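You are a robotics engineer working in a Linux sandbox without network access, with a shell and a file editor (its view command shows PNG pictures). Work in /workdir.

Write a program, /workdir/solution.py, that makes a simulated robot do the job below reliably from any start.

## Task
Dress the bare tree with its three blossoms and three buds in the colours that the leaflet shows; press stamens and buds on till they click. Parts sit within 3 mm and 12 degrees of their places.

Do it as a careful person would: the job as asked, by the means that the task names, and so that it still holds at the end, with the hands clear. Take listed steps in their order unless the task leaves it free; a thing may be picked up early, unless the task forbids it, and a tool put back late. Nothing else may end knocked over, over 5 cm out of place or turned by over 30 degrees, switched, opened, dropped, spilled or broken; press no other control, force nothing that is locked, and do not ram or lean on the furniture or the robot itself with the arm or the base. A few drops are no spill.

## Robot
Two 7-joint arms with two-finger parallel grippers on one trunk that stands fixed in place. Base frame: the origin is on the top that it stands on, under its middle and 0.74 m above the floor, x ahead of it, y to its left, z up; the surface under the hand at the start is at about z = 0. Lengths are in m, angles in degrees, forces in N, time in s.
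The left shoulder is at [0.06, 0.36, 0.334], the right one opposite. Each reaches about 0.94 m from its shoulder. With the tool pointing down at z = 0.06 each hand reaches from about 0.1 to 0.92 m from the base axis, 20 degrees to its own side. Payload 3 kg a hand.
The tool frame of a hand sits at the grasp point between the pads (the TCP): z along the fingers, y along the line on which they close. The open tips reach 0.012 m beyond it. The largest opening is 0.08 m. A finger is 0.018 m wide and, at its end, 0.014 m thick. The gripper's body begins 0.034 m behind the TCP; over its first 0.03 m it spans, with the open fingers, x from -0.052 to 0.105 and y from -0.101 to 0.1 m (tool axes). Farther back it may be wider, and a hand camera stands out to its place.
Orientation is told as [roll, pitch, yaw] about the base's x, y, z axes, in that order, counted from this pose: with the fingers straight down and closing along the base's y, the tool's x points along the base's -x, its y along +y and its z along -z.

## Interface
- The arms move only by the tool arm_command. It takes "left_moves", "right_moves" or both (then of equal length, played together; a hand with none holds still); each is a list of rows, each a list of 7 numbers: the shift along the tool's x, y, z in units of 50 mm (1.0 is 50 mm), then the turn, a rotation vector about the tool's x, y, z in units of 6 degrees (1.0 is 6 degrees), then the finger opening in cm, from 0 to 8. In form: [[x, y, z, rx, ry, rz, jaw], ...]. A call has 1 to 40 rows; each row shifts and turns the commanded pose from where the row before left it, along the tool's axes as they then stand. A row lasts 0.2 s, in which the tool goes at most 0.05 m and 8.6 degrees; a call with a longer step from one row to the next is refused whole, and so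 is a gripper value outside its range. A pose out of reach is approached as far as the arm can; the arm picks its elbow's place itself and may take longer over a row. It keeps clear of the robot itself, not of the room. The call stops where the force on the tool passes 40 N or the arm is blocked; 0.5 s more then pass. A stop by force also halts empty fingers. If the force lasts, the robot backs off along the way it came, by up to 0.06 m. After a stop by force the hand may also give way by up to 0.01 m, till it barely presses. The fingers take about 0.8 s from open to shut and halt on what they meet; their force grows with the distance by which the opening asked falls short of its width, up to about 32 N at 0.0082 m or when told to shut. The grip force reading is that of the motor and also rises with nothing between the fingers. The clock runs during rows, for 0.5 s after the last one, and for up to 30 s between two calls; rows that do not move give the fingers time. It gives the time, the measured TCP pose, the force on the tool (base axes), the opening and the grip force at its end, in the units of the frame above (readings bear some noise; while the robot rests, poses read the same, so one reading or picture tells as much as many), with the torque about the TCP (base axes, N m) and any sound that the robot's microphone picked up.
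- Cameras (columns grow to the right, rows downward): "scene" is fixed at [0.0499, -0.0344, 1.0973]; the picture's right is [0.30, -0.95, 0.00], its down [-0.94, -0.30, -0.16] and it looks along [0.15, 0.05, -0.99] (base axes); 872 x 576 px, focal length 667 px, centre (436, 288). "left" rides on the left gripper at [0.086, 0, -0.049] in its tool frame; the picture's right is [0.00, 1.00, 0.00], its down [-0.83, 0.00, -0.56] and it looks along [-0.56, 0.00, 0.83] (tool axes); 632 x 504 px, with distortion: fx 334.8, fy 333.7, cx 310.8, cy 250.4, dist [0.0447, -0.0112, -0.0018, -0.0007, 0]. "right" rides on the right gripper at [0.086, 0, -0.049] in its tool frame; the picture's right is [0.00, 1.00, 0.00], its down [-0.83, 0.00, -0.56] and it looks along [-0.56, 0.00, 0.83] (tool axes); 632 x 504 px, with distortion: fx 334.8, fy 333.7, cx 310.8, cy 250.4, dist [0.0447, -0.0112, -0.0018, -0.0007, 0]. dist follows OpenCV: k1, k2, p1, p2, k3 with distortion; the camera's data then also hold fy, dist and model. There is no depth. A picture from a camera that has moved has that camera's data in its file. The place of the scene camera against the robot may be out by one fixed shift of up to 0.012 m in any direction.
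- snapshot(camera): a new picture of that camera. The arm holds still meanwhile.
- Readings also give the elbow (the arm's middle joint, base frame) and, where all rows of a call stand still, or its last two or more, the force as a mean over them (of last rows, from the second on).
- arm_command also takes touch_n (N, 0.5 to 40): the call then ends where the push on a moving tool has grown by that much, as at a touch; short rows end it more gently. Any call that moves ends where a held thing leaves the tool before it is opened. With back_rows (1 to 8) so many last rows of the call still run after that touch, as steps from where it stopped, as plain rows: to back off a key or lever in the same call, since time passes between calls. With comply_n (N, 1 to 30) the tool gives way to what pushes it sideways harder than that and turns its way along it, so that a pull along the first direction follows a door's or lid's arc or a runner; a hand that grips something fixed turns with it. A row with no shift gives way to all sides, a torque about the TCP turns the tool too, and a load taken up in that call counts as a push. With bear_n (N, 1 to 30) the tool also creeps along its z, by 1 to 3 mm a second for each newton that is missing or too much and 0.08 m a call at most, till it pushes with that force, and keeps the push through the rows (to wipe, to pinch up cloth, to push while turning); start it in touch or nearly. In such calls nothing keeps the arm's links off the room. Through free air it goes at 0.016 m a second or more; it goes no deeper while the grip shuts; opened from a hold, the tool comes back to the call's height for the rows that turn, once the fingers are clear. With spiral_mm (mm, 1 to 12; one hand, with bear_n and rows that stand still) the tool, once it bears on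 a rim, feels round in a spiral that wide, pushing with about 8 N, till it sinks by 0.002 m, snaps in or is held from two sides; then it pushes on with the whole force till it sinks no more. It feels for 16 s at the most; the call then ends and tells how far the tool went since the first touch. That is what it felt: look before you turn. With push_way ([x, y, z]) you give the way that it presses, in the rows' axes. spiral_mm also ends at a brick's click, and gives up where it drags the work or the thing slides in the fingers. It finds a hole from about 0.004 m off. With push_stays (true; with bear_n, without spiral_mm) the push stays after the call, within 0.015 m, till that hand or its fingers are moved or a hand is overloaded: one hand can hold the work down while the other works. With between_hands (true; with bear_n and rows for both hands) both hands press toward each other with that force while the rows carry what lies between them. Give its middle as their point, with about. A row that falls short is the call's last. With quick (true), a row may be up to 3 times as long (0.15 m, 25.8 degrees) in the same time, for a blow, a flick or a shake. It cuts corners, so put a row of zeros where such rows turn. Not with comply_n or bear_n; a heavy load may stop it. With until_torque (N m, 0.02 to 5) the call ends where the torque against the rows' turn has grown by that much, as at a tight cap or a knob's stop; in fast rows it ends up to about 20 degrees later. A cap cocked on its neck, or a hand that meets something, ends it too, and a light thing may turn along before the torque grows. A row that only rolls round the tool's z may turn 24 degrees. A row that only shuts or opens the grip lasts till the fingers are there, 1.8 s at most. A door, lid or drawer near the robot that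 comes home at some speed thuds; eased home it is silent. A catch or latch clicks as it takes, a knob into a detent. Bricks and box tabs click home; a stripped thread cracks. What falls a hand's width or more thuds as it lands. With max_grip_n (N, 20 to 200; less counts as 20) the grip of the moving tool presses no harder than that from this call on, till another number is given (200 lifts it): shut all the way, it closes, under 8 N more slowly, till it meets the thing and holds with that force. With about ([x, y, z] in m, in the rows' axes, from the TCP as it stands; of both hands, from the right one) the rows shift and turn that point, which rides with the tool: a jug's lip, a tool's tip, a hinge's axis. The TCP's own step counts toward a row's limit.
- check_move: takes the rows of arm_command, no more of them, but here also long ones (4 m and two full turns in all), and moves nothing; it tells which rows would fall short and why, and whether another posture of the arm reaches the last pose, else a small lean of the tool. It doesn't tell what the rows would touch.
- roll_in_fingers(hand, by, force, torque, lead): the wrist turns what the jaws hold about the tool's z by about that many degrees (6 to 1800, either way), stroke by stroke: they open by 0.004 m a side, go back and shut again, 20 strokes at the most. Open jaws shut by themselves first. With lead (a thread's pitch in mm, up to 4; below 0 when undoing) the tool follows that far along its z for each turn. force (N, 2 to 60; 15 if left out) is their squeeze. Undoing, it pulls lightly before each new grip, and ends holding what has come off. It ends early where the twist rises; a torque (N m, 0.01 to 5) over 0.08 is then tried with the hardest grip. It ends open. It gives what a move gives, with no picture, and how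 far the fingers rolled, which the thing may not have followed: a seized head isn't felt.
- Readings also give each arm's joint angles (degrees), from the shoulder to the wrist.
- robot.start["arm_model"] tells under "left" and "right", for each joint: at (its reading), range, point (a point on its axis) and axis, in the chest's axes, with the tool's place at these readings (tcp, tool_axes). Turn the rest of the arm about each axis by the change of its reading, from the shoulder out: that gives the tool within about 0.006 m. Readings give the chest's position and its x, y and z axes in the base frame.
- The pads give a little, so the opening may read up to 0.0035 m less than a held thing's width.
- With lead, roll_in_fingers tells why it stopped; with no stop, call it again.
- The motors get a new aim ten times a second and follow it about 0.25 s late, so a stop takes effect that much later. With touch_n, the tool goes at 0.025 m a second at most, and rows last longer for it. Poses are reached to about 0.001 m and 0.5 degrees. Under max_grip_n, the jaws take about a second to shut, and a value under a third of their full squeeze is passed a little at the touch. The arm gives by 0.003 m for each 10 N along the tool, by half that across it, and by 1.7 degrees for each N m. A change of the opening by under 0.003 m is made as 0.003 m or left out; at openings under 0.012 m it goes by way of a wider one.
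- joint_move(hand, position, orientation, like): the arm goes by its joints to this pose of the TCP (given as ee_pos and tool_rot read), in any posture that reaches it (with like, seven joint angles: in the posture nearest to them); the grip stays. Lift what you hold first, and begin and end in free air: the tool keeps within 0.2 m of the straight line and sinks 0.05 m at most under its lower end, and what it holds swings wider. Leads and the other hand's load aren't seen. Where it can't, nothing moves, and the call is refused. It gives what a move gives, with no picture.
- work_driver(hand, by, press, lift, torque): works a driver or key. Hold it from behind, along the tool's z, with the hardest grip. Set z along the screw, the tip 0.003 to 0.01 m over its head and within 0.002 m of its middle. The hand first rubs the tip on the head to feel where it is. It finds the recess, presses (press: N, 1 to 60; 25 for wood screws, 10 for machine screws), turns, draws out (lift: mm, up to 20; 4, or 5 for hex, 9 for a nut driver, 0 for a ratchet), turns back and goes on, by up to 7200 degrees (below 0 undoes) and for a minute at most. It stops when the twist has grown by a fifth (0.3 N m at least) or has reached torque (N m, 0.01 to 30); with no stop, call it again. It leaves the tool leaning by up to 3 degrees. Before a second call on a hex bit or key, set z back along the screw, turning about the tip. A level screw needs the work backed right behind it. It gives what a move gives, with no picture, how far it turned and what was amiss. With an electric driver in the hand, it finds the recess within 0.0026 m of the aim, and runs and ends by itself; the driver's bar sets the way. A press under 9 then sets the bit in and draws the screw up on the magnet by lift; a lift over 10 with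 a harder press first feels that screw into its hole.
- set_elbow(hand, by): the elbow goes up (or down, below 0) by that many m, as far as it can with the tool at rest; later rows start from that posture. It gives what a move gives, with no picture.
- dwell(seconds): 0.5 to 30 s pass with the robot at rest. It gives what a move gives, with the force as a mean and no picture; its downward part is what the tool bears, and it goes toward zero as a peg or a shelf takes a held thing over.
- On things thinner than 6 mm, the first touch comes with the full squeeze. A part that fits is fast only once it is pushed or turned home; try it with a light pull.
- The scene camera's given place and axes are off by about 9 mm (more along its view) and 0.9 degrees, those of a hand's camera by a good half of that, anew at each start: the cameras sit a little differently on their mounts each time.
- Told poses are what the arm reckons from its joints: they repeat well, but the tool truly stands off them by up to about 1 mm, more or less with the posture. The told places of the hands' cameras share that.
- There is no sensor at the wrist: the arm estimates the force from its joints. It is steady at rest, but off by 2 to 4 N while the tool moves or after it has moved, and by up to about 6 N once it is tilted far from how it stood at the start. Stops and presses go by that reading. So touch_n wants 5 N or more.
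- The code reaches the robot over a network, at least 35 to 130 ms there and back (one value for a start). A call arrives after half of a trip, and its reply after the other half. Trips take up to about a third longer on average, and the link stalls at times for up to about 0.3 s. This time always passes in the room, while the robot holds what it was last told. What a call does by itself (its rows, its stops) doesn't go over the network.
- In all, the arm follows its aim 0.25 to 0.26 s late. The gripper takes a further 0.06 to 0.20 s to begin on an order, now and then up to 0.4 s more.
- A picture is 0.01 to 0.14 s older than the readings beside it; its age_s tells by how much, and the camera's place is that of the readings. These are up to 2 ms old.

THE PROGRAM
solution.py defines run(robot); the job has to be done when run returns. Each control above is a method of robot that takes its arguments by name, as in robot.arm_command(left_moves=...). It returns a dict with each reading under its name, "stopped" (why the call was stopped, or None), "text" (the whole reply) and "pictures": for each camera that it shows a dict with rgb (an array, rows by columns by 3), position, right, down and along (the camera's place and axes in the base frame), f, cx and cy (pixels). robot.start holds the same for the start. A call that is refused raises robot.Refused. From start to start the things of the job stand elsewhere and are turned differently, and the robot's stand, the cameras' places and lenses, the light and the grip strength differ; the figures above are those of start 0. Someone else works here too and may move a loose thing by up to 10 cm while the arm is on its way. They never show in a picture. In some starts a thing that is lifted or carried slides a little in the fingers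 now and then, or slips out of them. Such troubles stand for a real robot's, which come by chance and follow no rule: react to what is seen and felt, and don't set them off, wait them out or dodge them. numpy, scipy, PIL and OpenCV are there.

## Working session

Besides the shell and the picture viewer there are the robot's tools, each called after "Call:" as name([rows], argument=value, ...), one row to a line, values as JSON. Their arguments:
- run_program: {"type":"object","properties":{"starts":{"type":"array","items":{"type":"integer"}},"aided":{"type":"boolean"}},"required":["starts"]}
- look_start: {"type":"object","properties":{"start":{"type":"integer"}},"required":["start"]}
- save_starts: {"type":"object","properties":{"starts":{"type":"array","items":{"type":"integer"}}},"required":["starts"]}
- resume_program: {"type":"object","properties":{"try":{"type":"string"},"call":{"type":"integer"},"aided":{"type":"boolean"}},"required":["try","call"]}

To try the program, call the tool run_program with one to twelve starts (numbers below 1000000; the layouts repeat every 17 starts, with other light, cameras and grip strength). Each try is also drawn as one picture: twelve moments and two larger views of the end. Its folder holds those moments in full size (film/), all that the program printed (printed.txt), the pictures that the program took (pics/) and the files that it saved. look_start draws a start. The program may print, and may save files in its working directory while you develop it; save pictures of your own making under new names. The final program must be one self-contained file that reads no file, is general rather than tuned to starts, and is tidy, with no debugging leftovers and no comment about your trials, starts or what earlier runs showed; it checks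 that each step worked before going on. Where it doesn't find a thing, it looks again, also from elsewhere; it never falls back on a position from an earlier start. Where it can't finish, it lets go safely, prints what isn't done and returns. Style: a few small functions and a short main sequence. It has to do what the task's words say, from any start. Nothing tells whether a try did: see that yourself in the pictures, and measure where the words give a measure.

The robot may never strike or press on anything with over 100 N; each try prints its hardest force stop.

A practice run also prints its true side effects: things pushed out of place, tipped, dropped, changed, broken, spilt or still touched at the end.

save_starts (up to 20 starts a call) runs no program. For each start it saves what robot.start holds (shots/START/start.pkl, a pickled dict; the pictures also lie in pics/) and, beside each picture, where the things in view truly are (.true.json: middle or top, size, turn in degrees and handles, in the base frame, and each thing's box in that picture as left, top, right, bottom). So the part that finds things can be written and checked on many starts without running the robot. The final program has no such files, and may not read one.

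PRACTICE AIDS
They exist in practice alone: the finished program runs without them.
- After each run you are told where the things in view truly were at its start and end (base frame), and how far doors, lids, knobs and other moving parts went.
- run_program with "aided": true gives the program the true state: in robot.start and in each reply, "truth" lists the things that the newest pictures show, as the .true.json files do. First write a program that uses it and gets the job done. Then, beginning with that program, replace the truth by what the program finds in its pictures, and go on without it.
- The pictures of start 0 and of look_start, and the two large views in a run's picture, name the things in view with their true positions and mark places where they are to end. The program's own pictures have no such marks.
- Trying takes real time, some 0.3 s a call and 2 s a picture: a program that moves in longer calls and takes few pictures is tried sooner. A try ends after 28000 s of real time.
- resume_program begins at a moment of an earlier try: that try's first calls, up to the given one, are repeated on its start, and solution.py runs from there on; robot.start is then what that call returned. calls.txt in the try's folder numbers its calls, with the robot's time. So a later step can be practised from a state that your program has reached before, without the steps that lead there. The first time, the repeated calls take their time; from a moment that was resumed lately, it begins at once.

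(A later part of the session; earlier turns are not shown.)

```bash
cd /workdir && cat src/b_fit.py src/c_scene.py src/d_parts.py
```

```text
# ---------------------------------------------------------------- fitting shapes to pictures

def tints(rgb):
    """Red and blue against green, as logarithms that shade leaves nearly alone."""
    red, green, blue = np.moveaxis(np.log(rgb + 6), -1, 0)
    return red - green, blue - green


def blueness(rgb):
    red, blue = tints(rgb)
    return blue - red


def greenness(rgb):
    return -np.maximum(*tints(rgb))


def turned_body(profile):
    """Points on a body of revolution about z, from (radius, height) pairs."""
    radius, height = np.repeat(profile, 48, 0).T
    around = np.tile(np.arange(48) * np.pi / 24, len(profile))
    return np.c_[radius * np.cos(around), radius * np.sin(around), height]


def corners(half):
    return table([-1, 1], [-1, 1], [-1, 1]) * half


def outline(picture, points):
    """Evenly spread places on the silhouette of a convex body, and their outward normals."""
    pixels = picture.project(points)
    hull = cv2.convexHull(pixels.astype(np.float32), returnPoints=False)[:, 0]
    chords = pixels[np.roll(hull, -1)] - pixels[hull] + 1e-9
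    run = np.r_[0, np.cumsum(length(chords))]
    stops = np.linspace(0, run[-1], int(np.clip(run[-1] / 1.5, 12, 240)), endpoint=False)
    k = np.searchsorted(run, stops, 'right') - 1
    share = ((stops - run[k]) / length(chords[k]))[:, None]
    return points[hull[k]] * (1 - share) + points[np.roll(hull, -1)[k]] * share, unit(chords[k, ::-1] * [1, -1])


def edges(picture, score, pixels, normals, reach):
    """How far along each normal the score falls most steeply, and by how much."""
    steps = span(reach + 2, 0.5)
    values = score(lookup(picture.rgb, pixels[:, None] + steps[:, None] * normals[:, None]))
    falls = values[:, :-6] - values[:, 6:]
    k, i = np.argmax(falls[:, 1:-1], 1) + 1, np.arange(len(pixels))
    before, fall, after = falls[i, k - 1], falls[i, k], falls[i, k + 1]
    fine = np.clip((before - after) / np.minimum(before - 2 * fall + after, -1e-6), -2, 2) / 4
    return steps[3:-3][k] + fine, np.where(picture.shows(pixels), fall, 0)


def fit_outline(pictures, bodies, score, contrast, start, spread, reaches=(8, 5, 3, 2, 1.5)):
    """Move a thing made of convex bodies till its silhouette lies on the score's edges.

    `spread` is the likely error of `start` along and about its own axes. Gives the pose and
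    the share of the silhouette that found an edge.
    """
    change, prior = np.zeros(6), np.diag(1 / np.r_[spread[:3], np.radians(spread[3:])].clip(1e-7) ** 2)
    for reach in reaches:
        pose, slopes, gaps, seen = start.moved(change), [], [], []
        nudged = stack([start.moved(change + 1e-5 * step) for step in np.eye(6)])
        for picture, body in itertools.product(pictures, bodies):
            points, normals = outline(picture, pose.outer(body))
            pixels = picture.project(points)
            gap, fall = edges(picture, score, pixels, normals, reach)
            motion = picture.project(nudged.outer(pose.inner(points))) - pixels
            slopes.append((np.sum(motion * normals, -1).T / 1e-5)[fall > contrast])
            gaps.append(gap[fall > contrast])
            seen.append(picture.shows(pixels).sum())
        slope, gap, step = np.concatenate(slopes), np.concatenate(gaps), np.zeros(6)
        for _ in range(4):
            weighted = 0.5 * slope.T / (1 + ((gap - slope @ step) / (0.3 * reach)) ** 2)
            step = np.linalg.solve(weighted @ slope + prior, weighted @ gap - prior @ change)
        change = change + step
    return start.moved(change), np.sum(abs(gap - slope @ step) < 0.8) / max(sum(seen), 20)


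# ---------------------------------------------------------------- the tree

GRAVEL_HALF = np.array([0.057, 0.122, 0.0])
GRAVEL_LEVEL = 0.046


def level_pose(x, y, z, yaw=0.0):
    return Pose(np.array([x, y, z], float), turn(UP, yaw))


def in_plain_view(picture, pixels):
    """Which pixels lie in the picture and off the open fingers."""
    return picture.shows(pixels) & ((pixels[..., 1] < 365) | (abs(pixels[..., 0] - picture.middle[0]) < 125))


def top_view(picture, places):
    """The colours on a grid of places, and which of them are in plain view."""
    pixels = picture.project(places)
    return lookup(picture.rgb, pixels), in_plain_view(picture, pixels)


def best_rectangle(evidence, places, half, yaws):
    """The level pose of the rectangle that has most evidence inside and least around it."""
    step = places[1, 0, 0] - places[0, 0, 0]
    offsets = grid(*[span(length(half) + 0.03, step)] * 2, [0])[:, :, 0]
    found = []
    for yaw in yaws:
        beyond = np.max(abs(offsets @ turn(UP, yaw))[..., :2] - half[:2], -1)
        inside, around = beyond < 0, (beyond > 0) & (beyond < 0.03)
        response = cv2.filter2D(evidence, -1, inside / inside.sum() - around / around.sum(),
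                                borderType=cv2.BORDER_CONSTANT)
        found.append((response.max(), yaw, *places.reshape(-1, 3)[response.argmax()]))
    response, yaw, *place = max(found)
    return level_pose(*place, yaw), response


def find_pot(pictures):
    """The pose of the speckled gravel bed, or None."""
    places = grid(span(0.36, 0.002) + 0.35, span(0.55, 0.002), [GRAVEL_LEVEL])[:, :, 0]
    speckled, seen = 0, 0.01
    for picture in pictures:
        colours, shown = top_view(picture, places)
        light = np.log(colours.sum(-1) + 20)
        grain = cv2.medianBlur(abs(light - cv2.blur(light, (5, 5))), 5)
        speckled, seen = speckled + (grain > 0.05) * shown, seen + shown
    pot, response = best_rectangle(speckled / seen, places, GRAVEL_HALF, range(-90, 90, 5))
    return pot if response > 0.3 else None


def fit_pot(pictures, pot):
    return fit_outline(pictures, [corners(GRAVEL_HALF)], lambda rgb: -blueness(rgb), 0.2, pot,
                       [0.02, 0.02, 0, 0, 0, 5], (24, 16, 10, 6, 3, 2))


def pebbles(picture, pot, margin=0.015):
    """Bearings and descriptors of marks on the gravel."""
    places = pot.outer(grid(*[span(half + margin, 0.0004) for half in GRAVEL_HALF[:2]], [0])[:, :, 0])
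    colours, shown = top_view(picture, places)
    grey = np.clip(colours.mean(-1), 0, 255).astype(np.uint8)
    marks, descriptors = cv2.SIFT_create(contrastThreshold=0.03).detectAndCompute(grey, shown.astype(np.uint8))
    if len(marks) < 10:
        return np.zeros((0, 3)), np.zeros((0, 128), np.float32)
    return picture.bearings(picture.project(lookup(places, cv2.KeyPoint_convert(marks)[None])[0])), descriptors


def landmarks(picture, pot):
    """The marks on the gravel with their places in the pot's frame."""
    rays, signs = pebbles(picture, pot, -0.003)
    return pot.inner(picture.meet(rays, pot.p[2])), signs


def pair_up(first, second):
    pairs = cv2.BFMatcher().knnMatch(first, second, k=2) if min(len(first), len(second)) > 1 else []
    return np.array([(a.queryIdx, a.trainIdx) for a, b in pairs if a.distance < 0.7 * b.distance], int).reshape(-1, 2).T


def calibrate(pictures, pot):
    """The camera's mount and the gravel's level that make all views of the gravel agree."""
    marks, links = [pebbles(picture, pot) for picture in pictures], []
    for (one, (rays, signs)), (two, (others, counter)) in itertools.combinations(zip(pictures, marks), 2):
        i, k = pair_up(signs, counter)
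        if len(i) >= 15:
            flat = [1000 * picture.meet(b, pot.p[2])[:, :2] for picture, b in ((one, rays[i]), (two, others[k]))]
            agree = cv2.findHomography(*flat, cv2.RANSAC, 0.5)[1][:, 0] > 0
            links += [(one, rays[i][agree], two, others[k][agree])] if agree.sum() >= 12 else []
    if len(links) < 6:
        raise Trouble('the gravel is not seen well enough to calibrate a camera')

    def gaps(x):
        for picture in pictures:
            picture.camera = picture.told.moved(x)
        return np.concatenate([one.meet(a, x[6]) - two.meet(b, x[6]) for one, a, two, b in links])[:, :2].ravel()

    best = least_squares(gaps, np.r_[np.zeros(6), pot.p[2]], loss='soft_l1', f_scale=0.0003, x_scale=0.001).x
    gaps(best)
    return best[:6], best[6]


def track(picture, pot, marks):
    """The pot's pose as this one picture shows it, from the landmarks on its gravel."""
    rays, signs = pebbles(picture, pot, 0.03)
    pairs = [(pair_up(signs, known), places) for places, known in marks]
    rays, places = np.concatenate([rays[i] for (i, _), _ in pairs]), np.concatenate([p[k] for (_, k), p in pairs])
    flat = [1000 * points[:, :2] for points in (places, picture.meet(rays, pot.p[2]))]
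    agree = cv2.estimateAffinePartial2D(*flat, ransacReprojThreshold=1)[1][:, 0] > 0 if len(rays) > 30 else []
    if sum(agree) < 30:
        raise Upset('the gravel is not where it was')

    def gaps(x):
        seen = picture.camera.inner(pot.moved(x).outer(places[agree]))
        return np.r_[(seen / seen[:, 2:] - rays[agree])[:, :2].ravel(), x[2], 0.2 * x[3:5]]

    return pot.moved(least_squares(gaps, np.zeros(6), loss='soft_l1', f_scale=0.002, x_scale=0.001).x)

# ---------------------------------------------------------------- board and leaflet

BOARD_HALF = np.array([0.15, 0.38, 0.0])
BOARD_LEVEL = 0.009
PANEL_LEVEL = 0.059
PANEL_SCALE = 0.548
PAGE = turn([0, 1, 0], -60)


def blobs(mask, least, closing=1):
    """The convex hulls of the mask's patches that cover at least so many pixels."""
    mask = cv2.morphologyEx(mask.astype(np.uint8), cv2.MORPH_CLOSE, np.ones((closing, closing)))
    hulls = map(cv2.convexHull, cv2.findContours(mask, cv2.RETR_EXTERNAL, cv2.CHAIN_APPROX_SIMPLE)[0])
    return [hull for hull in hulls if cv2.contourArea(hull) >= least]


def middle_of(hull):
    moments = cv2.moments(hull)
    return np.array([moments['m10'], moments['m01']]) / moments['m00']


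def find_board(pictures, pot):
    """The pose of the grey board under the pot."""
    places = grid(span(0.3, 0.005) + pot.p[0], span(0.65, 0.005) + pot.p[1], [BOARD_LEVEL])[:, :, 0]
    grey, seen = 0, 0.01
    for picture in pictures:
        colours, shown = top_view(picture, places)
        grey, seen = grey + (blueness(colours) > -0.3) * shown, seen + shown
    board = best_rectangle(grey / seen, places, BOARD_HALF, heading(pot.R[:, 0]) + span(6, 3))[0]
    return fit_outline(pictures, [corners(BOARD_HALF)], blueness, 0.1, board, [0.02, 0.02, 0, 0, 0, 3], (16, 8, 4, 2))[0]


def grey_balance(pictures, board):
    """Gains that make the board look neutral to the camera that took these pictures."""
    places = board.outer(table(span(0.13, 0.01), np.r_[span(0.09, 0.01) - 0.26, span(0.09, 0.01) + 0.26], [0]))
    views = [top_view(picture, places[None]) for picture in pictures]
    colours = np.concatenate([colours[shown] for colours, shown in views]) + 1
    return np.median(colours[:, 1:2] / colours, 0).astype(np.float32)


def fit_panel(pictures, start):
    frame = corners([0.0342, 0.0685, 0]) @ PAGE.T
    return fit_outline(pictures, [frame], lambda rgb: -np.log(rgb[..., 0] + 6), 0.4, start,
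                       [0.02, 0.02, 0.002, 0, 0, 10], (14, 9, 5, 3, 2, 1.5))


def find_panel(pictures, pot):
    """The level pose at the middle of the leaflet's blue-framed view from above, or None."""
    fits = []
    for picture in pictures:
        for hull in blobs(blueness(picture.rgb) > 0.2, 1200, 9):
            place = picture.on_level(middle_of(hull), PANEL_LEVEL)[0]
            if pot.inner(place)[0] > 0.1 and picture.shows(hull).all():
                fits.append(fit_panel([picture], Pose(place, pot.R)))
    panel, support = max(fits, key=lambda fit: fit[1], default=(None, 0))
    return panel if support > 0.6 else None

# ---------------------------------------------------------------- parts

@dataclass(frozen=True)
class Kind:
    """A sort of part."""
    name: str
    family: str
    profile: tuple     # (radius, height) pairs
    hold: float        # the height at which it is gripped when it stands
    side_hold: float   # the same when it lies
    steady: float      # the tilt from which it still falls upright
    rise: float        # how high its base sits over its peg's seat

    @property
    def radius(self):
        return max(radius for radius, _ in self.profile)

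    @property
    def height(self):
        return self.profile[-1][1]

    @property
    def body(self):
        return turned_body(self.profile)


HUB_HEIGHT = 0.009
LARGE = Kind('large ring', 'ring', ((0.010, 0), (0.021, 0.005), (0.028, 0.014), (0.028, 0.018)), 0.019, 0.017, 104, 0)
SMALL = Kind('small ring', 'ring', ((0.008, 0), (0.015, 0.004), (0.0195, 0.011), (0.0195, 0.015)),
             0.018, 0.014, 104, HUB_HEIGHT)
STAMEN = Kind('stamen', 'stamen', ((0.0069, 0), (0.0068, 0.0218)), 0.021, 0.016, 19, 0.018)
BUD = Kind('bud', 'bud', ((0.0074, 0), (0.0096, 0.004), (0.0104, 0.008), (0.0106, 0.016), (0.0083, 0.024), (0.0021, 0.0307)),
           0.018, 0.017, 19, 0)
HUB_TOP = turned_body([(0.0078, HUB_HEIGHT)])


@dataclass(eq=False)
class Part:
    """A part whose pose has its origin in the middle of its base."""
    kind: Kind
    colour: str
    pose: Pose
    sure: bool = False

    @property
    def middle(self):
        return self.pose.at([0, 0, self.kind.height / 2])

    @property
    def tilt(self):
        return angle(self.pose.axis, UP)

    def __str__(self):
        return f'{self.colour} {self.kind.name}'


@dataclass(frozen=True)
class Job:
    """A part that is to sit on a peg."""
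    peg: int
    kind: Kind
    colour: str

    def fits(self, part):
        return (part.kind, part.colour) == (self.kind, self.colour)

    def __str__(self):
        return f'{self.colour} {self.kind.name} on peg {self.peg + 1}'


def standing(kind, middle, axis=UP):
    return Pose(middle - axis * kind.height / 2, frame_along(axis))


def limeness(rgb):
    """Naught for wood, board and paper; above it for hubs and stamens, below it for pink and red."""
    red, blue = tints(rgb)
    return -blue - 1.5 * red


def petal_colour(colours):
    red, blue = tints(np.median(colours.reshape(-1, 3), 0))
    return 'white' if red < 0.35 else 'pink' if blue > 0.13 * red else 'red'


def circle(pose, radius, count=40):
    around = np.arange(count) * 2 * np.pi / count
    return pose.outer(radius * np.c_[np.cos(around), np.sin(around), np.zeros(count)])


def petal_reach(picture, top, radius, slack):
    """How far the petals reach all round the z axis of `top`, sought about the given radius."""
    inside, near, far = (picture.project(circle(top, r)) for r in (radius - slack - 0.002, radius, radius + 0.001))
    petal = np.log(np.median(lookup(picture.rgb, inside[None])[0], 0) + 6)

    def likeness(rgb):
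        change = np.log(rgb + 6) - petal
        return -abs(change.mean(-1)) - 4 * change.std(-1)

    scale = length(far - near) / 0.001
    return radius + edges(picture, likeness, near, unit(far - near), slack * scale.mean())[0] / scale


def ring_at(picture, hub):
    """The ring round a hub that is seen at this place."""
    facing = Pose(hub, frame_along(unit(picture.camera.p - hub)))
    reach = np.percentile(petal_reach(picture, facing, 0.023, 0.008), 65)
    colour = petal_colour(picture.sample(circle(facing, 0.0125)[None]))
    return Part(LARGE if reach > 0.0232 else SMALL, colour, Pose(hub - HUB_HEIGHT * UP, np.eye(3)))


def sightings(picture, rest):
    """The parts in a picture, roughly placed; `rest` tells where a ray meets a loose part."""
    rgb = cv2.GaussianBlur(picture.rgb, (0, 0), 0.8)
    (red, blue), lime = tints(rgb), limeness(rgb)
    yellow = (blue < -0.55) & (red > 0) & (lime > 0.25)
    pale = (lime > 0.14) & ~cv2.dilate(np.uint8(yellow | (red < -0.2)), np.ones((5, 5))).astype(bool)
    hubs, parts = [], []
    for mark, mask in (('hub', cv2.medianBlur(np.uint8(pale), 3)), ('yellow', yellow), ('rosy', lime < -0.7)):
        for hull in blobs(mask, 30, 3):
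            place = rest(picture, middle_of(hull)) if in_plain_view(picture, hull[:, 0]).all() else None
            if place is None:
                continue
            rays = unit(picture.bearings(hull))
            size = length(place - picture.camera.p) * length(rays[:, None] - rays).max()
            if mark == 'hub' and 0.010 < size < 0.026 and cv2.contourArea(hull) > 0.04 * cv2.arcLength(hull, True) ** 2:
                hubs.append(middle_of(hull))
                parts.append(ring_at(picture, place))
            elif mark == 'yellow' and 0.011 < size < 0.05:
                parts.append(Part(STAMEN, 'yellow', standing(STAMEN, place)))
            elif mark == 'rosy' and 0.015 < size < 0.07 and all(cv2.pointPolygonTest(hull, hub, True) < -2 for hub in hubs):
                colour = petal_colour(lookup(rgb, (hull + middle_of(hull)) / 2))
                kind = BUD if size < 0.032 and colour == 'pink' else SMALL if size < 0.047 else LARGE
                parts += [Part(kind, colour, standing(kind, place))] if colour != 'white' else []
    return parts


def hubness(rgb):
    return np.clip(limeness(rgb), 0, 0.25) + 0.5 * np.log(rgb[..., 1] + 30)


def yellowness(rgb):
    return (rgb[..., 0] - rgb[..., 2]) / (rgb[..., 0].mean(1, keepdims=True) + 20)


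def budness(rgb):
    """Pink or green, with the seam between the two closed up."""
    return cv2.morphologyEx(np.clip(abs(limeness(rgb)), 0, 1.2), cv2.MORPH_CLOSE, np.ones((1, 9)))


LOOKS = {'ring': (hubness, 0.08), 'stamen': (yellowness, 0.12), 'bud': (budness, 0.25)}


def fit_part(pictures, kind, pivot, starts, spread, **options):
    """The best fit from some first guesses at the part's pose; `spread` counts in the pivot's frame."""
    body = HUB_TOP if kind.family == 'ring' else kind.body
    fits = []
    for start in starts:
        inner = pivot.inverse @ start
        pose, support = fit_outline(pictures, [inner.outer(body)], *LOOKS[kind.family], pivot, spread, **options)
        fits.append((pose @ inner, support))
    return max(fits, key=lambda fit: fit[1])


def beads(pictures, pose):
    """How orange the rim of a stamen is at the end that the pose takes for its top."""
    rim = circle(pose @ Pose(0.021 * UP, np.eye(3)), 0.0058)
    return sum(np.sort(tints(picture.sample(rim[None])[0])[0])[-14:].mean() for picture in pictures)


def crossing(pictures, places):
    """The point nearest to the rays from the cameras through these places, and its distance from them."""
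    eyes = np.array([picture.camera.p for picture in pictures])
    rays = unit(np.array(places) - eyes)
    across = np.eye(3) - rays[:, :, None] * rays[:, None]
    point = np.linalg.solve(across.sum(0), np.einsum('kij,kj->i', across, eyes))
    return point, length(np.einsum('kij,kj->ki', across, point - eyes)).max()


def measure(pictures, seen):
    """The exact pose of a part from its sightings in some pictures, or None if they do not agree."""
    kind, ring = seen[0].kind, seen[0].kind.family == 'ring'
    mark = HUB_HEIGHT if ring else kind.height / 2
    point, miss = crossing(pictures, [part.pose.at(mark * UP) for part in seen])
    if miss > 0.006:
        return None
    leans = [(0, 0)] + [(lean, way) for lean in ((40,) if ring else (90,)) for way in range(0, 360, 60 if ring else 30)]
    frames = [turn(UP, way) @ turn([0, 1, 0], lean) for lean, way in leans + ([] if ring else [(180, 0)])]
    starts = [Pose(point - mark * R[:, 2], R) for R in frames]
    pose, support = fit_part(pictures, kind, Pose(point, np.eye(3)), starts, [0.005] * 3 + [30] * 3)
    if kind is STAMEN:
        ends = [pose, pose @ Pose(kind.height * UP, turn([1, 0, 0], 180))]
        pose = max(ends, key=lambda end: beads(pictures, end))
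    print('measure', kind.name, round(miss*1000,1), round(support,2))
    return Part(kind, seen[0].colour, pose, True) if support >= 0.5 else None
```

```bash
cd /workdir && cat src/f_look.py src/g_grip.py
```

```text
# ---------------------------------------------------------------- looking

SURVEY = (((0.40, 0.34), 0, 34), ((0.2, 0.41), 5, 50), ((0.36, 0.10), 0, 34), ((0.13, 0.17), -25, 56))
SHIFTS = ((0, 0), (0.06, -0.08), (0.03, 0.08))
GRAVEL_VIEWS = (((0, 0), -65, 0), ((0, 0), 0, 0), ((0, 0), 65, 0), ((0.04, -0.07), 0, 25), ((0.04, 0.07), 0, 25),
                ((-0.02, 0), 0, -18))


def visit(world, arm, pose):
    """Go to a pose if it is free and in reach; tells whether the hand is there."""
    room, joints = reachable(world, arm, [stack([pose])], arm.jaw, arm.load)
    if room[0] > 0:
        go(world, arm, pose, joints[0])
    return room[0] > 0


def park(world, arm):
    if not arm.arrived(arm.parking):
        travel(world, arm, arm.parking, arm.parked_joints[0])


def go(world, arm, goal, joints):
    """Park the other arm, so that this one has the table to itself, and travel."""
    for other in world.arms:
        if other is not arm:
            park(world, other)
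    travel(world, arm, goal, joints)


def survey(world, shift=(0, 0)):
    """Pictures of the whole table from high above, each with the arm that took it."""
    shots = []
    for arm in world.arms:
        for (x, y), yaw, pitch in SURVEY:
            target = np.array([x + shift[0], y * arm.side + shift[1], 0])
            if visit(world, arm, aimed_at(target, 0.41, attitude(yaw * arm.side, pitch))):
                shots.append((arm, arm.snap()))
    return shots


def developed(shots, only=None):
    return [arm.develop(shot) for arm, shot in shots if only in (None, arm)]


def find_tree(world):
    """Find pot and board, looking from elsewhere if need be; gives the pictures taken."""
    shots = []
    for shift in SHIFTS:
        shots += survey(world, shift)
        world.pot = find_pot(developed(shots))
        if world.pot:
            world.board = find_board(developed(shots), world.pot)
            for arm in world.arms:
                arm.gains = grey_balance(developed(shots, arm), world.board)
            return shots
    raise Trouble('the tree is not to be seen')


def peg_bodies(peg):
    radius, height = PEGS[peg]
    return [turned_body([(radius, 0.002), (radius, height - 0.001), (radius - 0.0008, height)]),
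            turned_body([(0.0039, -0.011), (0.0082, 0)])]


def study_tree(world, arm):
    """Calibrate this arm's camera on the gravel, and measure the pot and the pegs with it."""
    facing, pictures = heading(world.pot.p - arm.chain.shoulder) / 2, []
    for (x, y), yaw, pitch in GRAVEL_VIEWS:
        if visit(world, arm, Pose(world.pot.p + [x, y, 0.175], attitude(yaw + facing * (pitch <= 0), pitch))):
            pictures.append(arm.look())
    arm.mount, level = calibrate(pictures, world.pot)
    world.pot, support = fit_pot(pictures, Pose(np.r_[world.pot.p[:2], level], world.pot.R))
    fits = [fit_outline(pictures, peg_bodies(peg), greenness, 0.15, world.pot.moved(np.r_[seat, 0, 0, 0]),
                        [0.003] * 3 + [0] * 3, (5, 3, 2, 1.5)) for peg, seat in enumerate(SEATS)]
    print('tree', arm.name, arm.mount, world.pot.p, heading(world.pot.R[:,0]), support, [round(s,2) for _, s in fits])
    if support < 0.3 or min(support for _, support in fits) < 0.15:
        raise Trouble('the pegs are not where the pot says')
    world.seats = world.pot.inner(np.array([pose.p for pose, _ in fits]))
    world.marks = [landmarks(picture, world.pot) for picture in pictures]
    return pictures


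def viewpoints(world, arm, target):
    """Free poses from which this hand's camera sees the target, with their joints and how poor they are."""
    yaw, pitch, distance = table(range(0, 360, 20), (5, 20, 35, 50, 65), (0.17, 0.23, 0.32)).T
    tools = aimed_at(target, distance, attitude(yaw, pitch))
    room, joints = reachable(world, arm, [tools], 0.08)
    sight = np.linspace(target + 0.015 * UP, tools.at(CAMERA_AT), 24, axis=1)
    free = gaps(world.tree() + world.dressing() + world.robot(arm) + [world.leaflet()], sight, 0.0)
    good = (room > 0.012) & (free > 0.002)
    return tools[good], joints[good], (1000 * distance + 5000 * (0.03 - free) + abs(pitch - 35))[good]


def look_twice(world, target):
    """Two pictures of a place from different sides, by the hand on its side of the table if it can."""
    for arm in sorted(world.arms, key=lambda arm: length(arm.chain.shoulder - target)):
        tools, joints, poor = viewpoints(world, arm, target)
        rays = tools.R @ CAMERA_LOOKS
        apart = angle(rays[:, None], rays)
        if (apart > 25).any():
            cost = (poor + 0.5 * length(joints - arm.joints))[:, None] + poor + 0.5 * length(joints[:, None] - joints)
            cost = cost + 10 * np.maximum(40 - apart, 0) + world.chance.uniform(0, 30, cost.shape)
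            pictures = []
            for k in np.unravel_index(np.argmin(np.where(apart > 25, cost, np.inf)), cost.shape):
                go(world, arm, tools[k], joints[k])
                pictures.append(arm.look())
            return pictures
    raise Trouble('no hand can look there')


def read_leaflet(world):
    """The parts as they are to sit on the tree, each with its peg, in the leaflet's order."""
    for arm in sorted(world.arms, key=lambda arm: length(arm.pose.p - world.panel.p)):
        if visit(world, arm, aimed_at(world.panel.p, 0.24, attitude(heading(world.panel.R[:, 0])))):
            picture = arm.look()
            panel, support = fit_panel([picture], world.panel)
            if support > 0.6:
                world.panel = panel
                return (printed_rings(picture, panel, LARGE) + printed_rings(picture, panel, SMALL)
                        + [Job(peg, STAMEN, 'yellow') for peg in (0, 1, 2)] + [Job(peg, BUD, 'pink') for peg in (3, 4, 5)])
    raise Trouble('the leaflet cannot be read')


def printed_rings(picture, panel, kind):
    """Which colour of ring of this size the leaflet's view from above shows on each blossom's peg."""
    page, redness = panel @ Pose(np.zeros(3), PAGE), []
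    for seat in SEATS[:3]:
        middle = page @ Pose(PANEL_SCALE * seat * [1, 1, 0], np.eye(3))
        petals = picture.sample(circle(middle, PANEL_SCALE * (kind.radius - 0.0055))[None])
        redness.append(-np.median(blueness(petals)))
    return [Job(peg, kind, ('white', 'pink', 'red')[rank]) for peg, rank in enumerate(np.argsort(np.argsort(redness)))]


def gather(parts):
    """One part for each cluster of sightings: a measured one, else of the sort that most of them name."""
    found = []
    while parts:
        near = [part for part in parts if length(part.middle - parts[0].middle) < 0.022 - 0.008 * part.sure]
        found.append(max(near, key=lambda part: (part.sure, sum(str(part) == str(other) for other in near))))
        parts = [part for part in parts if part not in near]
    return found


def list_loose(world, pictures):
    world.loose = gather([part for picture in pictures for part in sightings(picture, world.rest)])


def settled(world, part):
    """A part that seems to stand on a level top is set exactly upright on it."""
    place = part.pose.at(HUB_HEIGHT * UP)
    levels = world.level(circle(Pose(place, np.eye(3)), part.kind.profile[0][0]))
    if part.tilt < 15 and np.ptp(levels) == 0 and abs(place[2] - HUB_HEIGHT - levels[0]) < 0.003:
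        return replace(part, pose=level_pose(*place[:2], levels[0]))
    return part


def inspect(world, part):
    """Look closely at where a part should lie, and put down what lies about there instead."""
    world.loose.remove(part)
    world.loose.append(replace(part, sure=False))
    pictures = look_twice(world, part.middle)
    first, second = (sightings(picture, world.rest) for picture in pictures)
    pairs = [(a, b) for a, b in itertools.product(first, second) if a.kind.family == b.kind.family
             and max(length(a.middle - part.middle), length(b.middle - part.middle)) < 0.07]
    measured = [settled(world, found) for pair in pairs if (found := measure(pictures, pair))]
    world.loose = gather(measured + world.loose[:-1] + first + second)


# ---------------------------------------------------------------- taking parts and putting them down

PITCHES = np.array([-28, -14, 0, 13, 26, 39, 52])


@dataclass
class Grip:
    """A way to take a part, and how often that part will have to be put down before it goes on its peg."""
    arm: Arm
    tool: Pose
    joints: np.ndarray
    jaw: float
    widths: tuple
    load: Part
    regrips: int
    cost: float


def approach(tools):
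    """Where the hand waits before it goes down to these poses."""
    return tools.shifted(0.05 * unit(UP - tools.axis))


def sunk(world, tools, hand):
    """How far the hand's lowest point would lie under the table, the board or the gravel."""
    places = tools.outer(hand[:, :3])
    return np.max(world.level(places, 0.003) + hand[:, 3] - places[..., 2], -1)


def tilts(axis):
    """The tilt of a held part with this axis in the tool's frame, for each of the PITCHES."""
    return angle(np.einsum('kij,...j->...ki', attitude(0, PITCHES), axis), UP)


def grips(world, arm, part, can_finish, neat, limit):
    """This arm's ways to take the part at a cost under the limit.

    A neat grip goes squarely across the part; any other serves only to get it out of a tight place.
    """
    kind, lying = part.kind, part.kind.family != 'ring' and 45 < part.tilt < 135
    options = table(range(0, 360, 10), PITCHES, span(16, 8), [0] if neat else span(0.012, 0.004))
    yaw, pitch, roll, slide = (options + (not neat) * world.chance.uniform(-1, 1, options.shape) * [5, 7, 4, 0.002]).T
    yaw += heading(part.pose.axis)
    R = attitude(yaw, pitch, roll)
    skew = abs(angle(R[..., 1], part.pose.axis) - 90)
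    axes = unit(part.pose.axis @ R * np.where(skew[:, None] < 55, [1, 0, 1], 1))
    lean, any_way = tilts(axes).min(-1), lying and not neat
    height = kind.height / 2 if any_way else kind.hold if part.tilt < 15 else kind.side_hold
    widths = 2 * kind.radius, np.hypot(2 * kind.profile[0][0], kind.height) if any_way else 2 * kind.radius
    jaw, contact = widths[1] + (0.014 if neat else 0.008), part.pose.at(height * UP)
    final = can_finish & neat & (part.tilt < 5) & (pitch == 0) & (roll == 0)
    regrips = np.where(final, 0, 1 + ((lean > kind.steady) | any_way))
    cost = (100 * regrips + 60 * (not neat) + 0.3 * abs(pitch) + 2 * abs(roll) + 3000 * abs(slide) + np.minimum(skew, 90 - skew)
            + 0.5 * np.minimum(lean, 60) + 50 * length(contact - arm.chain.shoulder) + world.chance.uniform(0, 8, len(R)))
    overhang = np.where(skew < 20, 0.008, (skew > 70) * (abs(pitch) < 20) * (kind.profile[-1][0] - 0.002))
    on_pads = abs(slide) < 0.005 + lying * overhang
    chosen = np.flatnonzero(((skew < 25) | any_way) & on_pads & (cost < limit))
    tools = Pose(contact + slide[:, None] * attitude(yaw)[..., 0], R)[chosen]
    lift = sunk(world, tools, np.vstack([hand_spheres(jaw), hand_spheres(widths[0])])) + 0.0015
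    tools = tools.shifted(np.maximum(lift, 0)[:, None] * UP)
    bite = bite_of(tools, part, contact)
    room, joints = reachable(world, arm, [approach(tools), tools], jaw, but=part)
    cost = cost[chosen] + 10000 * np.maximum(0.012 - room, 0) + 40000 * np.maximum(0.005 - bite, 0)
    for k in np.flatnonzero((room > 0) & (bite > -0.001) & (cost < limit)):
        axis, tool = axes[chosen[k]], tools[k]
        held = Pose(tool.inner(contact) * [1, 0, 1] - height * axis, frame_along(axis))
        yield Grip(arm, tool, joints[k], jaw, widths, replace(part, pose=held), regrips[chosen[k]], cost[k])


def bite_of(tools, part, contact):
    """How far the fingertips reach below the two places where the pads will meet the part."""
    closing = tools.R[..., 1]
    slip = np.multiply.outer(closing @ part.pose.axis, part.pose.axis)
    tips = tools.outer([[-0.009, 0, TIP], [0.009, 0, TIP]])[..., 2].min(-1)
    return contact[2] - tips - part.kind.radius * abs(slip[:, 2])


def best_grip(world, part, finishers, limits=(60, 190, np.inf)):
    """The best way to take the part, or None; `finishers` are the arms that reach its peg."""
    for limit in limits:
        options = [grip for arm, neat in itertools.product(world.arms, (True, False))
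                   for grip in grips(world, arm, part, arm in finishers, neat, limit)]
        if options:
            return min(options, key=lambda grip: grip.cost)
    return None


def still_there(arm, part):
    """Look from just above; a ring whose hub faces away gets the benefit of the doubt."""
    picture = arm.look()
    if part.kind.family == 'ring' and angle(picture.camera.p - part.middle, part.pose.axis) > 50:
        return True
    pose, support = fit_part([picture], part.kind, Pose(part.middle, np.eye(3)), [part.pose], [0.002, 0.002, 0, 5, 5, 5])
    shift = replace(part, pose=pose).middle - part.middle
    print('still there', part, np.round(shift * 1000, 1), round(support, 2))
    return support > 0.3 and length(shift) < 0.005


def take(world, part, grip):
    """Grip the part and lift it."""
    arm, above = grip.arm, approach(grip.tool)
    arm.set_jaw(grip.jaw)
    go(world, arm, above, grip.joints)
    part.sure = False
    if not still_there(arm, part):
        raise Trouble(f'the {part} has moved')
    reached = arm.glide(grip.tool, 0.005, touch_n=8)
    if reached:
        arm.set_jaw(0)
    if not reached or not grip.widths[0] - 0.0055 < arm.width < grip.widths[1] + 0.003:
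        arm.set_jaw(grip.jaw)
        arm.glide(above)
        raise Trouble(f'the fingers missed the {part}')
    world.loose.remove(part)
    world.focus = part.middle
    arm.load = replace(grip.load, pose=grip.load.pose.shifted(grip.tool.R.T @ (grip.tool.p - arm.pose.p) * [1, 0, 1]))
    if not arm.glide(above) or not arm.holding:
        raise Trouble(f'the {part} did not come up')


def free_spots(world, arm):
    """Level places on the board and the table with room around them, and how much of it."""
    places = table(span(0.2, 0.04) + 0.4, span(0.44, 0.04) + world.pot.p[1], [0])
    levels = world.level(places[:, None] + 0.04 * table([-1, 1], [-1, 1], [0]))
    places[:, 2] = levels[:, 0]
    room = np.min([solid.distance(places) for solid in world.obstacles(arm)], 0)
    good = (np.ptp(levels, axis=1) == 0) & (room > 0.055)
    return places[good], room[good]


def landing(load, tool, level):
    """The part as it will rest once the fingers have opened at this pose."""
    part, kind = replace(load, pose=tool @ load.pose), load.kind
    if part.tilt <= kind.steady or kind.family == 'ring':
        return replace(part, pose=level_pose(*part.pose.p[:2], level))
    return replace(part, pose=standing(kind, np.r_[part.middle[:2], level + kind.radius], unit(part.pose.axis * [1, 1, 0])))


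def ways_down(world, arm):
    """Poses at which the hand can let go of its load, best first, with their joints and the level under them."""
    lean, (spots, space) = tilts(arm.load.pose.axis), free_spots(world, arm)
    stands = lean.min() <= arm.load.kind.steady or arm.load.kind.family == 'ring'
    unrest = lean + 0.05 * abs(PITCHES) if stands else abs(lean - 90) + 0.05 * abs(PITCHES)
    spot, yaw = table(range(len(spots)), range(0, 360, 30)).T
    spots, space = spots[spot.astype(int)], space[spot.astype(int)]
    tools = Pose(spots, attitude(yaw, PITCHES[unrest.argmin()]))
    lift = sunk(world, tools, hand_spheres(arm.width, arm.load)) + 0.001
    tools = tools.shifted(lift[:, None] * UP)
    room, joints = reachable(world, arm, [approach(tools), tools], arm.width + 0.012, arm.load)
    cost = (200 * length(spots - arm.pose.p) + 0.1 * length(joints - arm.joints) + 3000 * (0.03 - room)
            + 600 * np.maximum(0.11 - space, 0) + world.chance.uniform(0, 10, len(yaw)))
    return [(tools[k], joints[k], spots[k, 2]) for k in np.argsort(cost) if room[k] > 0.004 and lift[k] < lift.min() + 0.001]


def best_way_down(world, arm, finishers):
    """The way down after which the part is best placed for the next grip."""
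    tried = []
    for tool, joints, level in ways_down(world, arm):
        part = landing(arm.load, tool, level)
        alike = [other for *_, other in tried if length(other.middle - part.middle) < 0.07
                 and angle(other.pose.axis, part.pose.axis) < 40]
        if not alike:
            wanted = 50 if part.tilt < 45 else 165
            grip = best_grip(world, part, finishers, [wanted + 30])
            tried.append((grip.cost if grip else np.inf, tool, joints, part))
            if tried[-1][0] < wanted or len(tried) > 24:
                break
    if not tried:
        raise Trouble('there is no room to put a part down')
    return min(tried, key=lambda way: way[0])[1:]


def let_go(arm, away):
    arm.load = None
    arm.set_jaw(arm.width + 0.012)
    arm.glide(away)


def put_down(world, arm, finishers):
    """Put the held part on a free spot, upright if the grip allows it."""
    tool, joints, part = best_way_down(world, arm, finishers)
    go(world, arm, approach(tool), joints)
    arm.glide(tool.shifted(0.006 * UP), 0.005, touch_n=6)
    if not arm.holding or arm.pose.p[2] > tool.p[2] + 0.012:
        arm.glide(approach(tool))
        raise Trouble(f'the {part} did not get down to its spot')
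    arm.glide(tool.shifted(-0.0015 * UP), 0.0015, touch_n=5)
    let_go(arm, approach(tool))
    world.loose.append(replace(part, sure=False))
    world.focus = part.middle


def note_losses(world):
    """What a hand has lost is taken to lie somewhere under it."""
    for arm in world.arms:
        if arm.load and not arm.holding:
            world.focus = np.r_[arm.pose.p[:2], world.level(arm.pose.p) + 0.009]
            world.loose.append(replace(arm.load, pose=standing(arm.load.kind, world.focus), sure=False))
            arm.load = None
```

```bash
cd /workdir && cat src/h_mount.py; cat sm.py fn.sh lib.py ed.py
```

```text
# ---------------------------------------------------------------- putting parts on the tree

def stroke(job):
    """How far a part travels from the tip of its peg to its place."""
    return PEGS[job.peg][1] - job.kind.rise


def headroom(job):
    """How far over its place a part's threading ends; under a small ring the blossom leaves the fingers no room."""
    return 0.006 if job.kind is SMALL else 0.002


def ways_to_peg(world, arm, job):
    """Free poses over the job's peg from which this hand can go straight down, best first, with their joints."""
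    yaws = np.arange(0, 360, 10)
    home = world.seated(job).pose.at((job.kind.hold + headroom(job) - 0.002) * UP)
    tools = Pose(np.tile(home, (len(yaws), 1)), attitude(yaws))
    above = tools.shifted((stroke(job) + 0.03) * UP)
    room, joints = reachable(world, arm, [above, tools], 2 * job.kind.radius + 0.012, but=job.peg)
    strain = np.maximum(25 - np.minimum(joints - arm.chain.low, arm.chain.high - joints), 0).sum(1)
    cost = 5000 * np.maximum(0.015 - room, 0) + strain + 0.1 * length(joints - arm.joints) + world.chance.uniform(0, 8, len(yaws))
    return [(above[k], joints[k]) for k in np.argsort(cost) if room[k] > 0.001]


def in_fingers(arm, picture):
    """The held part's pose in the tool's frame, as the picture shows it."""
    tool, load = arm.pose, arm.load
    pose, support = fit_part([picture], load.kind, tool, [tool @ load.pose], [0.001, 0.001, 0.001, 1, 3, 0])
    held = tool.inverse @ pose
    print('in fingers', load, 'was', np.round(load.pose.p * 1000, 1), 'is', np.round(held.p * 1000, 1), np.round(np.degrees(held.axis[:2]), 1), round(support, 2))
    if support < 0.25 or angle(held.axis, -UP) > 15:
        raise Trouble(f'the {load} has slipped in the fingers')
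    return held


def aim_at_peg(world, arm, job):
    """The tool pose that sets the held part in its place, from one picture of both the part and the tree."""
    picture = arm.look()
    pot = track(picture, world.pot, world.marks)
    print('track', np.round((pot.p - world.pot.p) * 1000, 1), np.round(Rotation.from_matrix(world.pot.R.T @ pot.R).as_rotvec(degrees=True), 2))
    if length(pot.p - world.pot.p) > 0.006 or angle(pot.R[:, 0], world.pot.R[:, 0]) > 3:
        raise Upset('the tree has moved')
    held = in_fingers(arm, picture)
    arm.load = replace(arm.load, pose=held)
    R = frame_along(arm.aim.R @ held.axis).T @ arm.aim.R
    return Pose(world.seated(job, pot).pose.p - R @ held.p, R)


def thread(arm, job, home):
    """Bring the part down over its peg, feeling round for the peg if it lands on its tip."""
    goal = home.shifted(headroom(job) * UP)
    if not arm.glide(home.shifted((stroke(job) + 0.004) * UP), 0.005, touch_n=6):
        raise Trouble(f'something is in the way of the {job}')
    arm.glide(goal, 0.0012, touch_n=5)
    print('  depth', np.round((arm.pose.p - goal.p) * 1000, 1), arm.read('ft_force'))
    if arm.pose.p[2] > goal.p[2] + 0.002 and arm.holding:
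        arm.command([np.zeros(6)] * 3, goal, bear_n=8, spiral_mm=3)
        print('  spiral', np.round((arm.pose.p - goal.p) * 1000, 1), arm.state['stopped'])
        arm.aim = arm.pose
    if arm.pose.p[2] > goal.p[2] + 0.003 or not arm.holding:
        raise Trouble(f'the {job} does not find its way')


def press_home(arm, job, level, idle):
    """Press a stamen or a bud down, a little harder each time, till it clicks with the tool at about this level."""
    while not arm.clicked:
        goal = arm.aim.shifted(-0.0015 * UP)
        if arm.push - idle > 30 or arm.pose.p[2] < level - 0.005:
            raise Trouble(f'the {job} does not click')
        arm.glide(goal)
        print('  press', np.round((arm.pose.p[2] - level) * 1000, 1), arm.read('ft_force'), arm.clicked)
        if arm.state['stopped']:
            raise Trouble(f'pressing the {job} was cut short')
        arm.aim = goal
    arm.glide(Pose(np.r_[arm.aim.p[:2], arm.pose.p[2]], arm.aim.R))


def sits(world, job, picture):
    """Whether the picture shows the job's part in its place."""
    place = world.seated(job, track(picture, world.pot, world.marks)).pose
    pose, support = fit_part([picture], job.kind, place, [place], [0.001, 0.001, 0.001, 3, 3, 0])
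    print('sits', job, np.round((pose.p - place.p) * 1000, 1), round(angle(pose.axis, UP), 1), round(support, 2))
    return support > 0.3 and length(pose.p - place.p) < 0.003


def withdraw(arm, level):
    """Rise to this level, and leave the held part behind if it resists a light pull."""
    clear = Pose(np.r_[arm.aim.p[:2], level], arm.aim.R)
    arm.glide(Pose(np.r_[arm.aim.p[:2], arm.pose.p[2]], arm.aim.R))
    if not arm.glide(clear, 0.002, touch_n=6):
        let_go(arm, clear)


def press_with_fingertips(world, arm, job):
    """Press home a stamen or a bud that has come to stand loose on its peg."""
    start, idle = arm.aim, arm.push
    top = Pose(world.seated(job).pose.at((job.kind.height + TIP) * UP), start.R)
    arm.set_jaw(0)
    try:
        arm.glide(top.shifted(0.003 * UP), 0.002, touch_n=5)
        press_home(arm, job, top.p[2], idle)
    finally:
        arm.glide(start)


def mount(world, arm, job):
    """Put the part that this hand holds upright on its peg, and see that it sits there."""
    ways = ways_to_peg(world, arm, job)
    if not ways:
        raise Trouble(f'the {arm.name} arm does not get to peg {job.peg + 1}')
    go(world, arm, *ways[0])
    home, level, idle, arm.clicked = aim_at_peg(world, arm, job), arm.aim.p[2], arm.push, False
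    try:
        thread(arm, job, home)
        if job.kind.family != 'ring':
            press_home(arm, job, home.p[2], idle)
        let_go(arm, Pose(np.r_[arm.aim.p[:2], level], arm.aim.R))
    except Trouble:
        withdraw(arm, level)
        if arm.holding:
            raise
    if not sits(world, job, arm.look()) and not arm.clicked:
        raise Trouble(f'the {job} is not in its place')
    arm.load = None
    if job.kind.family != 'ring' and not arm.clicked:
        press_with_fingertips(world, arm, job)


import sys,glob,re
for f in sorted(glob.glob('runs/'+sys.argv[1]+'*/log.txt')):
    L=open(f).read().split('\n'); n=0; ev=[]
    for l in L:
        m=re.match(r'   \[(\d+)\]',l)
        if m: n=int(m[1])
        if l.startswith('TROUBLE'): ev.append(f'{n}: {l[8:]}')
        if 'REFUSED' in l: ev.append(f'{n}: refused')
        if re.search('HEARD (?!snap)',l): ev.append(f'{n}: '+l[l.index('HEARD'):])
        if 'passed its limit' in l or 'blocked' in l or 'fell short' in l: ev.append(f'{n}: '+l[l.index('stopped'):][:70] if 'stopped' in l else l[-70:])
        if l.startswith('NOT DONE') and l!='NOT DONE []': ev.append(l)
    c=lambda w:sum(l.startswith(w) for l in L)
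    print(f[5:-8],'grips',c('GRIP'),'spirals',c('  spiral'),'|',' | '.join(ev[:int(sys.argv[2]) if sys.argv[2:] else 14]))
f () 
{ 
    awk -v a=$2 -v b=$3 '{if(match($0,/^   \[[0-9]+\]/)){n=substr($0,5,RLENGTH-5)+0} if(n>=a&&n<=b)print}' runs/$1/log.txt | sed -E "s/joint_move it found no way there; nothing moved//; s/'(hand|position|orientation)': //g; s/F\[[^]]*\] //; s/t=[0-9.]+ //" | cut -c1-${4:-170}
}
import glob,pickle,os
src=''.join(open(f).read()+'\n' for f in sorted(glob.glob('src/[a-z]_*.py')))
exec(compile(src,'all_src','exec'))
open('tmp/all_src.py','w').write(src)
from mont import mont
np.set_printoptions(suppress=True, precision=4, linewidth=200)
def runs(pat='runs/00[89]*'):
    for f in sorted(glob.glob(pat+'/D.pkl')):
        D=pickle.load(open(f,'rb')); s=int(f.split('start')[1].split('/')[0])
        yield s,D
LAY=pickle.load(open('tmp/layouts.pkl','rb'))
def draw(p,pose,bodies,half=40,scale=3,col=(255,255,0),centre=None):
    uv=p.project(pose.p if centre is None else centre); M=np.array([[scale,0,scale*(half-uv[0])],[0,scale,scale*(half-uv[1])]])
    im=cv2.warpAffine(np.clip(p.rgb[...,::-1]*1.3,0,255).astype(np.uint8),M,(2*half*scale,)*2,flags=cv2.INTER_CUBIC)
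    for b in bodies:
        pts,_=outline(p,pose.outer(b))
        for q in p.project(pts)@M[:,:2].T+M[:,2]:
            x,y=np.round(q).astype(int)
            if 0<=x<len(im) and 0<=y<len(im): im[y,x]=col
    return im
C=pickle.load(open('tmp/C.pkl','rb')); W=pickle.load(open('tmp/W.pkl','rb'))
def pic(s,d): return Picture(d['pic'],C[s,d['h']][0],W[s]['g'][d['h']])
def scatter(groups,lim,size=700):
    im=np.full((size,size,3),255,np.uint8)
    P=lambda x,y:(int((x-lim[0])/(lim[1]-lim[0])*size),int((lim[3]-y)/(lim[3]-lim[2])*size))
    for v in np.arange(-3,3,0.1 if lim[1]-lim[0]<1.6 else 0.5):
        cv2.line(im,P(v,-9),P(v,9),(225,)*3); cv2.line(im,P(-9,v),P(9,v),(225,)*3)
        cv2.putText(im,f'{v:.1f}',(P(v,0)[0],size-3),0,0.35,(0,0,0)); cv2.putText(im,f'{v:.1f}',(0,P(0,v)[1]),0,0.35,(0,0,0))
    for pts,col,r in groups:
        for x,y in pts: cv2.circle(im,P(x,y),r,col,-1)
    return im
class FakeRobot:
    def __init__(s,n): s.start=pickle.load(open(f'shots/{n%17}/start.pkl','rb'))
def fake_world(s):
    r=FakeRobot(s); st=dict(r.start); w=World([Arm(r,n,st) for n in('left','right')])
    T=LAY[s%17]
    if s in W: w.pot=Pose(*C[s,'left'][1:]); w.board=Pose(*W[s]['board']); w.panel=Pose(*W[s]['panel'])
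    return w
KIND={'large petal ring':LARGE,'small petal ring':SMALL,'stamen':STAMEN,'flower bud':BUD}
def closeups(pat='runs/01[12]*'):
    for f in sorted(glob.glob(pat+'/cal.pkl')):
        c=pickle.load(open(f,'rb')); D=pickle.load(open(f.replace('cal.pkl','D.pkl'),'rb')); s=int(f.split('start')[1].split('/')[0])
        w=fake_world(s)
        for k in('pot','board','panel'): setattr(w,k,Pose(*c[k]))
        for tag in sorted({d['tag'] for d in D if d['tag'].startswith('part')}):
            dd=[d for d in D if d['tag']==tag]
            if len(dd)<2: continue
            P=[Picture(d['pic'],*c['m'][d['h']]) for d in dd]
            aim=P[0].on_level(P[0].middle,0.015)[0]
            t=min([t for d in dd for t in d['truth'] if t['name'] in KIND],key=lambda t:length(aim-t['centre']))
            yield s,w,P,t
def true_axis(t): return turn(UP,t['yaw'])@turn([1,0,0],t['tilt'])@UP
def _dev():
    g=dict(globals()); exec(open('src/dev.py').read(),g); return g['restore']
restore=_dev()
def run_world(folder,n):
    s=int(folder.split('start')[-1]); r=FakeRobot(s); st=dict(r.start); w=World([Arm(r,k,st) for k in('left','right')])
    ks=sorted(int(f[:-4]) for f in os.listdir(folder+'/world')); k=max([k for k in ks if k<=n] or ks[:1])
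    w.jobs=restore(w,f'{folder}/world/{k}.pkl'); return w
def shots_of(folder): return {d['n']:d for d in pickle.load(open(folder+'/D.pkl','rb'))}
def marked(folder,word):
    """(snapshot, line) for the log lines that begin with the word"""
    D=shots_of(folder); import re; n=0
    for l in open(folder+'/log.txt'):
        m=re.match(r'   \[(\d+)\]',l)
        if m: n=int(m[1])
        elif l.startswith(word) and n+1 in D: yield D[n+1],l.strip()
def at_shot(folder,d):
    w=run_world(folder,d['n']); arm=w.arms[d['h']=='right']; arm.state.update(d['state']); return w,arm,arm.develop(d['pic'])
def sub(f,a,b):
    s=open(f).read(); assert s.count(a)==1,(f,a,s.count(a)); open(f,'w').write(s.replace(a,b))
def between(f,a,b,new):
    s=open(f).read(); i=s.index(a); k=s.index(b,i) if b else len(s); open(f,'w').write(s[:i]+new+s[k:])
```

```bash
cd /workdir && python sm.py 020 30; ls runs | tail -12; . fn.sh; f $(basename runs/020*start0) 455 476
```

```text
020_start0 grips 29 spirals 8 | 56: the pink large ring has slipped out of the fingers | 239: refused | 360: the yellow stamen has slipped out of the fingers | 430: refused | 471: the fingers missed the pink bud
020_start4 grips 26 spirals 6 | 327: no hand can take the yellow stamen | 331: no hand can take the yellow stamen | 335: no hand can take the yellow stamen | 339: no hand can take the yellow stamen | 343: no hand can take the yellow stamen | 347: no hand can take the yellow stamen | 352: no hand can take the yellow stamen | 357: no hand can take the yellow stamen | 362: no hand can take the yellow stamen | 366: no hand can take the yellow stamen | 370: no hand can take the yellow stamen | 374: no hand can take the yellow stamen | 378: no hand can take the yellow stamen | 382: no hand can take the yellow stamen |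 391: the fingers missed the pink bud | 403: refused | 553: no hand can take the yellow stamen | 557: no hand can take the yellow stamen | 561: no hand can take the yellow stamen | 565: no hand can take the yellow stamen
020_start5 grips 26 spirals 2 | 486: the fingers missed the pink bud | 499: the fingers missed the pink bud
020_start7 grips 30 spirals 6 | 247: the fingers missed the yellow stamen | 306: no hand can take the yellow stamen | 308: refused | 309: refused | 310: refused | 310: the right arm finds no free way
015_start0
016_start1
017_start1
018_start1
018_start2
019_start1
019_start2
019_start3
020_start0
020_start4
020_start5
020_start7
   [455] arm_c right [0.3651, -0.0725, 0.1614] [-0.6, 0.6, 140.1] w=0.0199   HEARD snap
  press -0.5 [-2.7 -1.9  9.1] True
   [456] arm_c right [0.3651, -0.0725, 0.1614] [-0.7, 0.6, 140.0] w=0.0199   
   [457] arm_c right [0.3651, -0.0725, 0.1613] [-0.6, 0.6, 140.0] w=0.0319   
   [458] arm_c right [0.3648, -0.0723, 0.2001] [-0.7, 0.6, 140.0] w=0.0319   
sits pink bud on peg 4 [-0.5  1.4  0.3] 4.3 0.5
RESULT pink bud on peg 4 True
KEPT 459
JOB pink bud on peg 5
   [460] joint right [0.3998, -0.0517, 0.2277] [-2.8, 4.7, 137.5] w=0.0319 err 0.7 dq 3.0 J [40, -8, 3, 145, -6, 39, -90]  
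   [461] joint right [0.3907, -0.3444, 0.1335] [16.0, 63.3, -6.2] w=0.0319 err 0.4 dq 0.3 J [-8, 23, 1, 126, 15, 93, 1]  
   [462] joint right [0.3549, -0.3357, 0.0651] [-0.4, 65.2, -20.5] w=0.0319 err 0.6 dq 1.0 J [-6, 30, 1, 130, 14, 84, 6]  
   [464] joint right [0.2676, -0.3861, 0.0658] [-0.5, 65.1, -100.5] w=0.0319 err 0.4 dq 1.5 J [-46, 16, 2, 164, 55, 65, 1]  
measure bud 0.4 0.91
GRIP pink bud [ 0.2705 -0.3221  0.0213] [ 0.6431  0.7657 -0.014 ] right regrips 2 cost 352
   [466] arm_c right [0.2677, -0.3859, 0.0656] [-0.6, 65.1, -100.4] w=0.042   
   [467] joint right [0.2978, -0.3313, 0.0719] [-0.9, 57.6, -49.8] w=0.042 err 1.1 dq 1.0 J [-17, 16, 4, 153, 31, 67, 9]  
still there pink bud [0.  0.1 0. ] 0.98
   [469] arm_c right [0.2818, -0.313, 0.0291] [-0.9, 57.5, -49.8] w=0.042  stopped in row 10 (right hand): the force on the tool changed by as much as was asked; the 
   [470] arm_c right [0.2818, -0.3131, 0.0291] [-0.9, 57.6, -49.8] w=0.042   
   [471] arm_c right [0.2986, -0.3302, 0.0721] [-1.0, 57.6, -49.8] w=0.042   
TROUBLE the fingers missed the pink bud
   [472] joint right [0.3547, -0.3372, 0.0685] [0.0, 64.9, -19.9] w=0.042 err 0.2 dq 0.1 J [-7, 29, 2, 131, 13, 84, 6]  
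   [474] joint right [0.267, -0.3883, 0.0686] [0.3, 65.1, -99.6] w=0.042 err 0.4 dq 1.5 J [-46, 15, 2, 164, 55, 65, 1]  
measure bud 0.3 0.9
GRIP pink bud [ 0.2703 -0.3218  0.0216] [ 0.662   0.7494 -0.0071] right regrips 2 cost 349
   [476] arm_c right [0.2672, -0.3883, 0.0686] [0.4, 65.1, -99.7] w=0.042   
```

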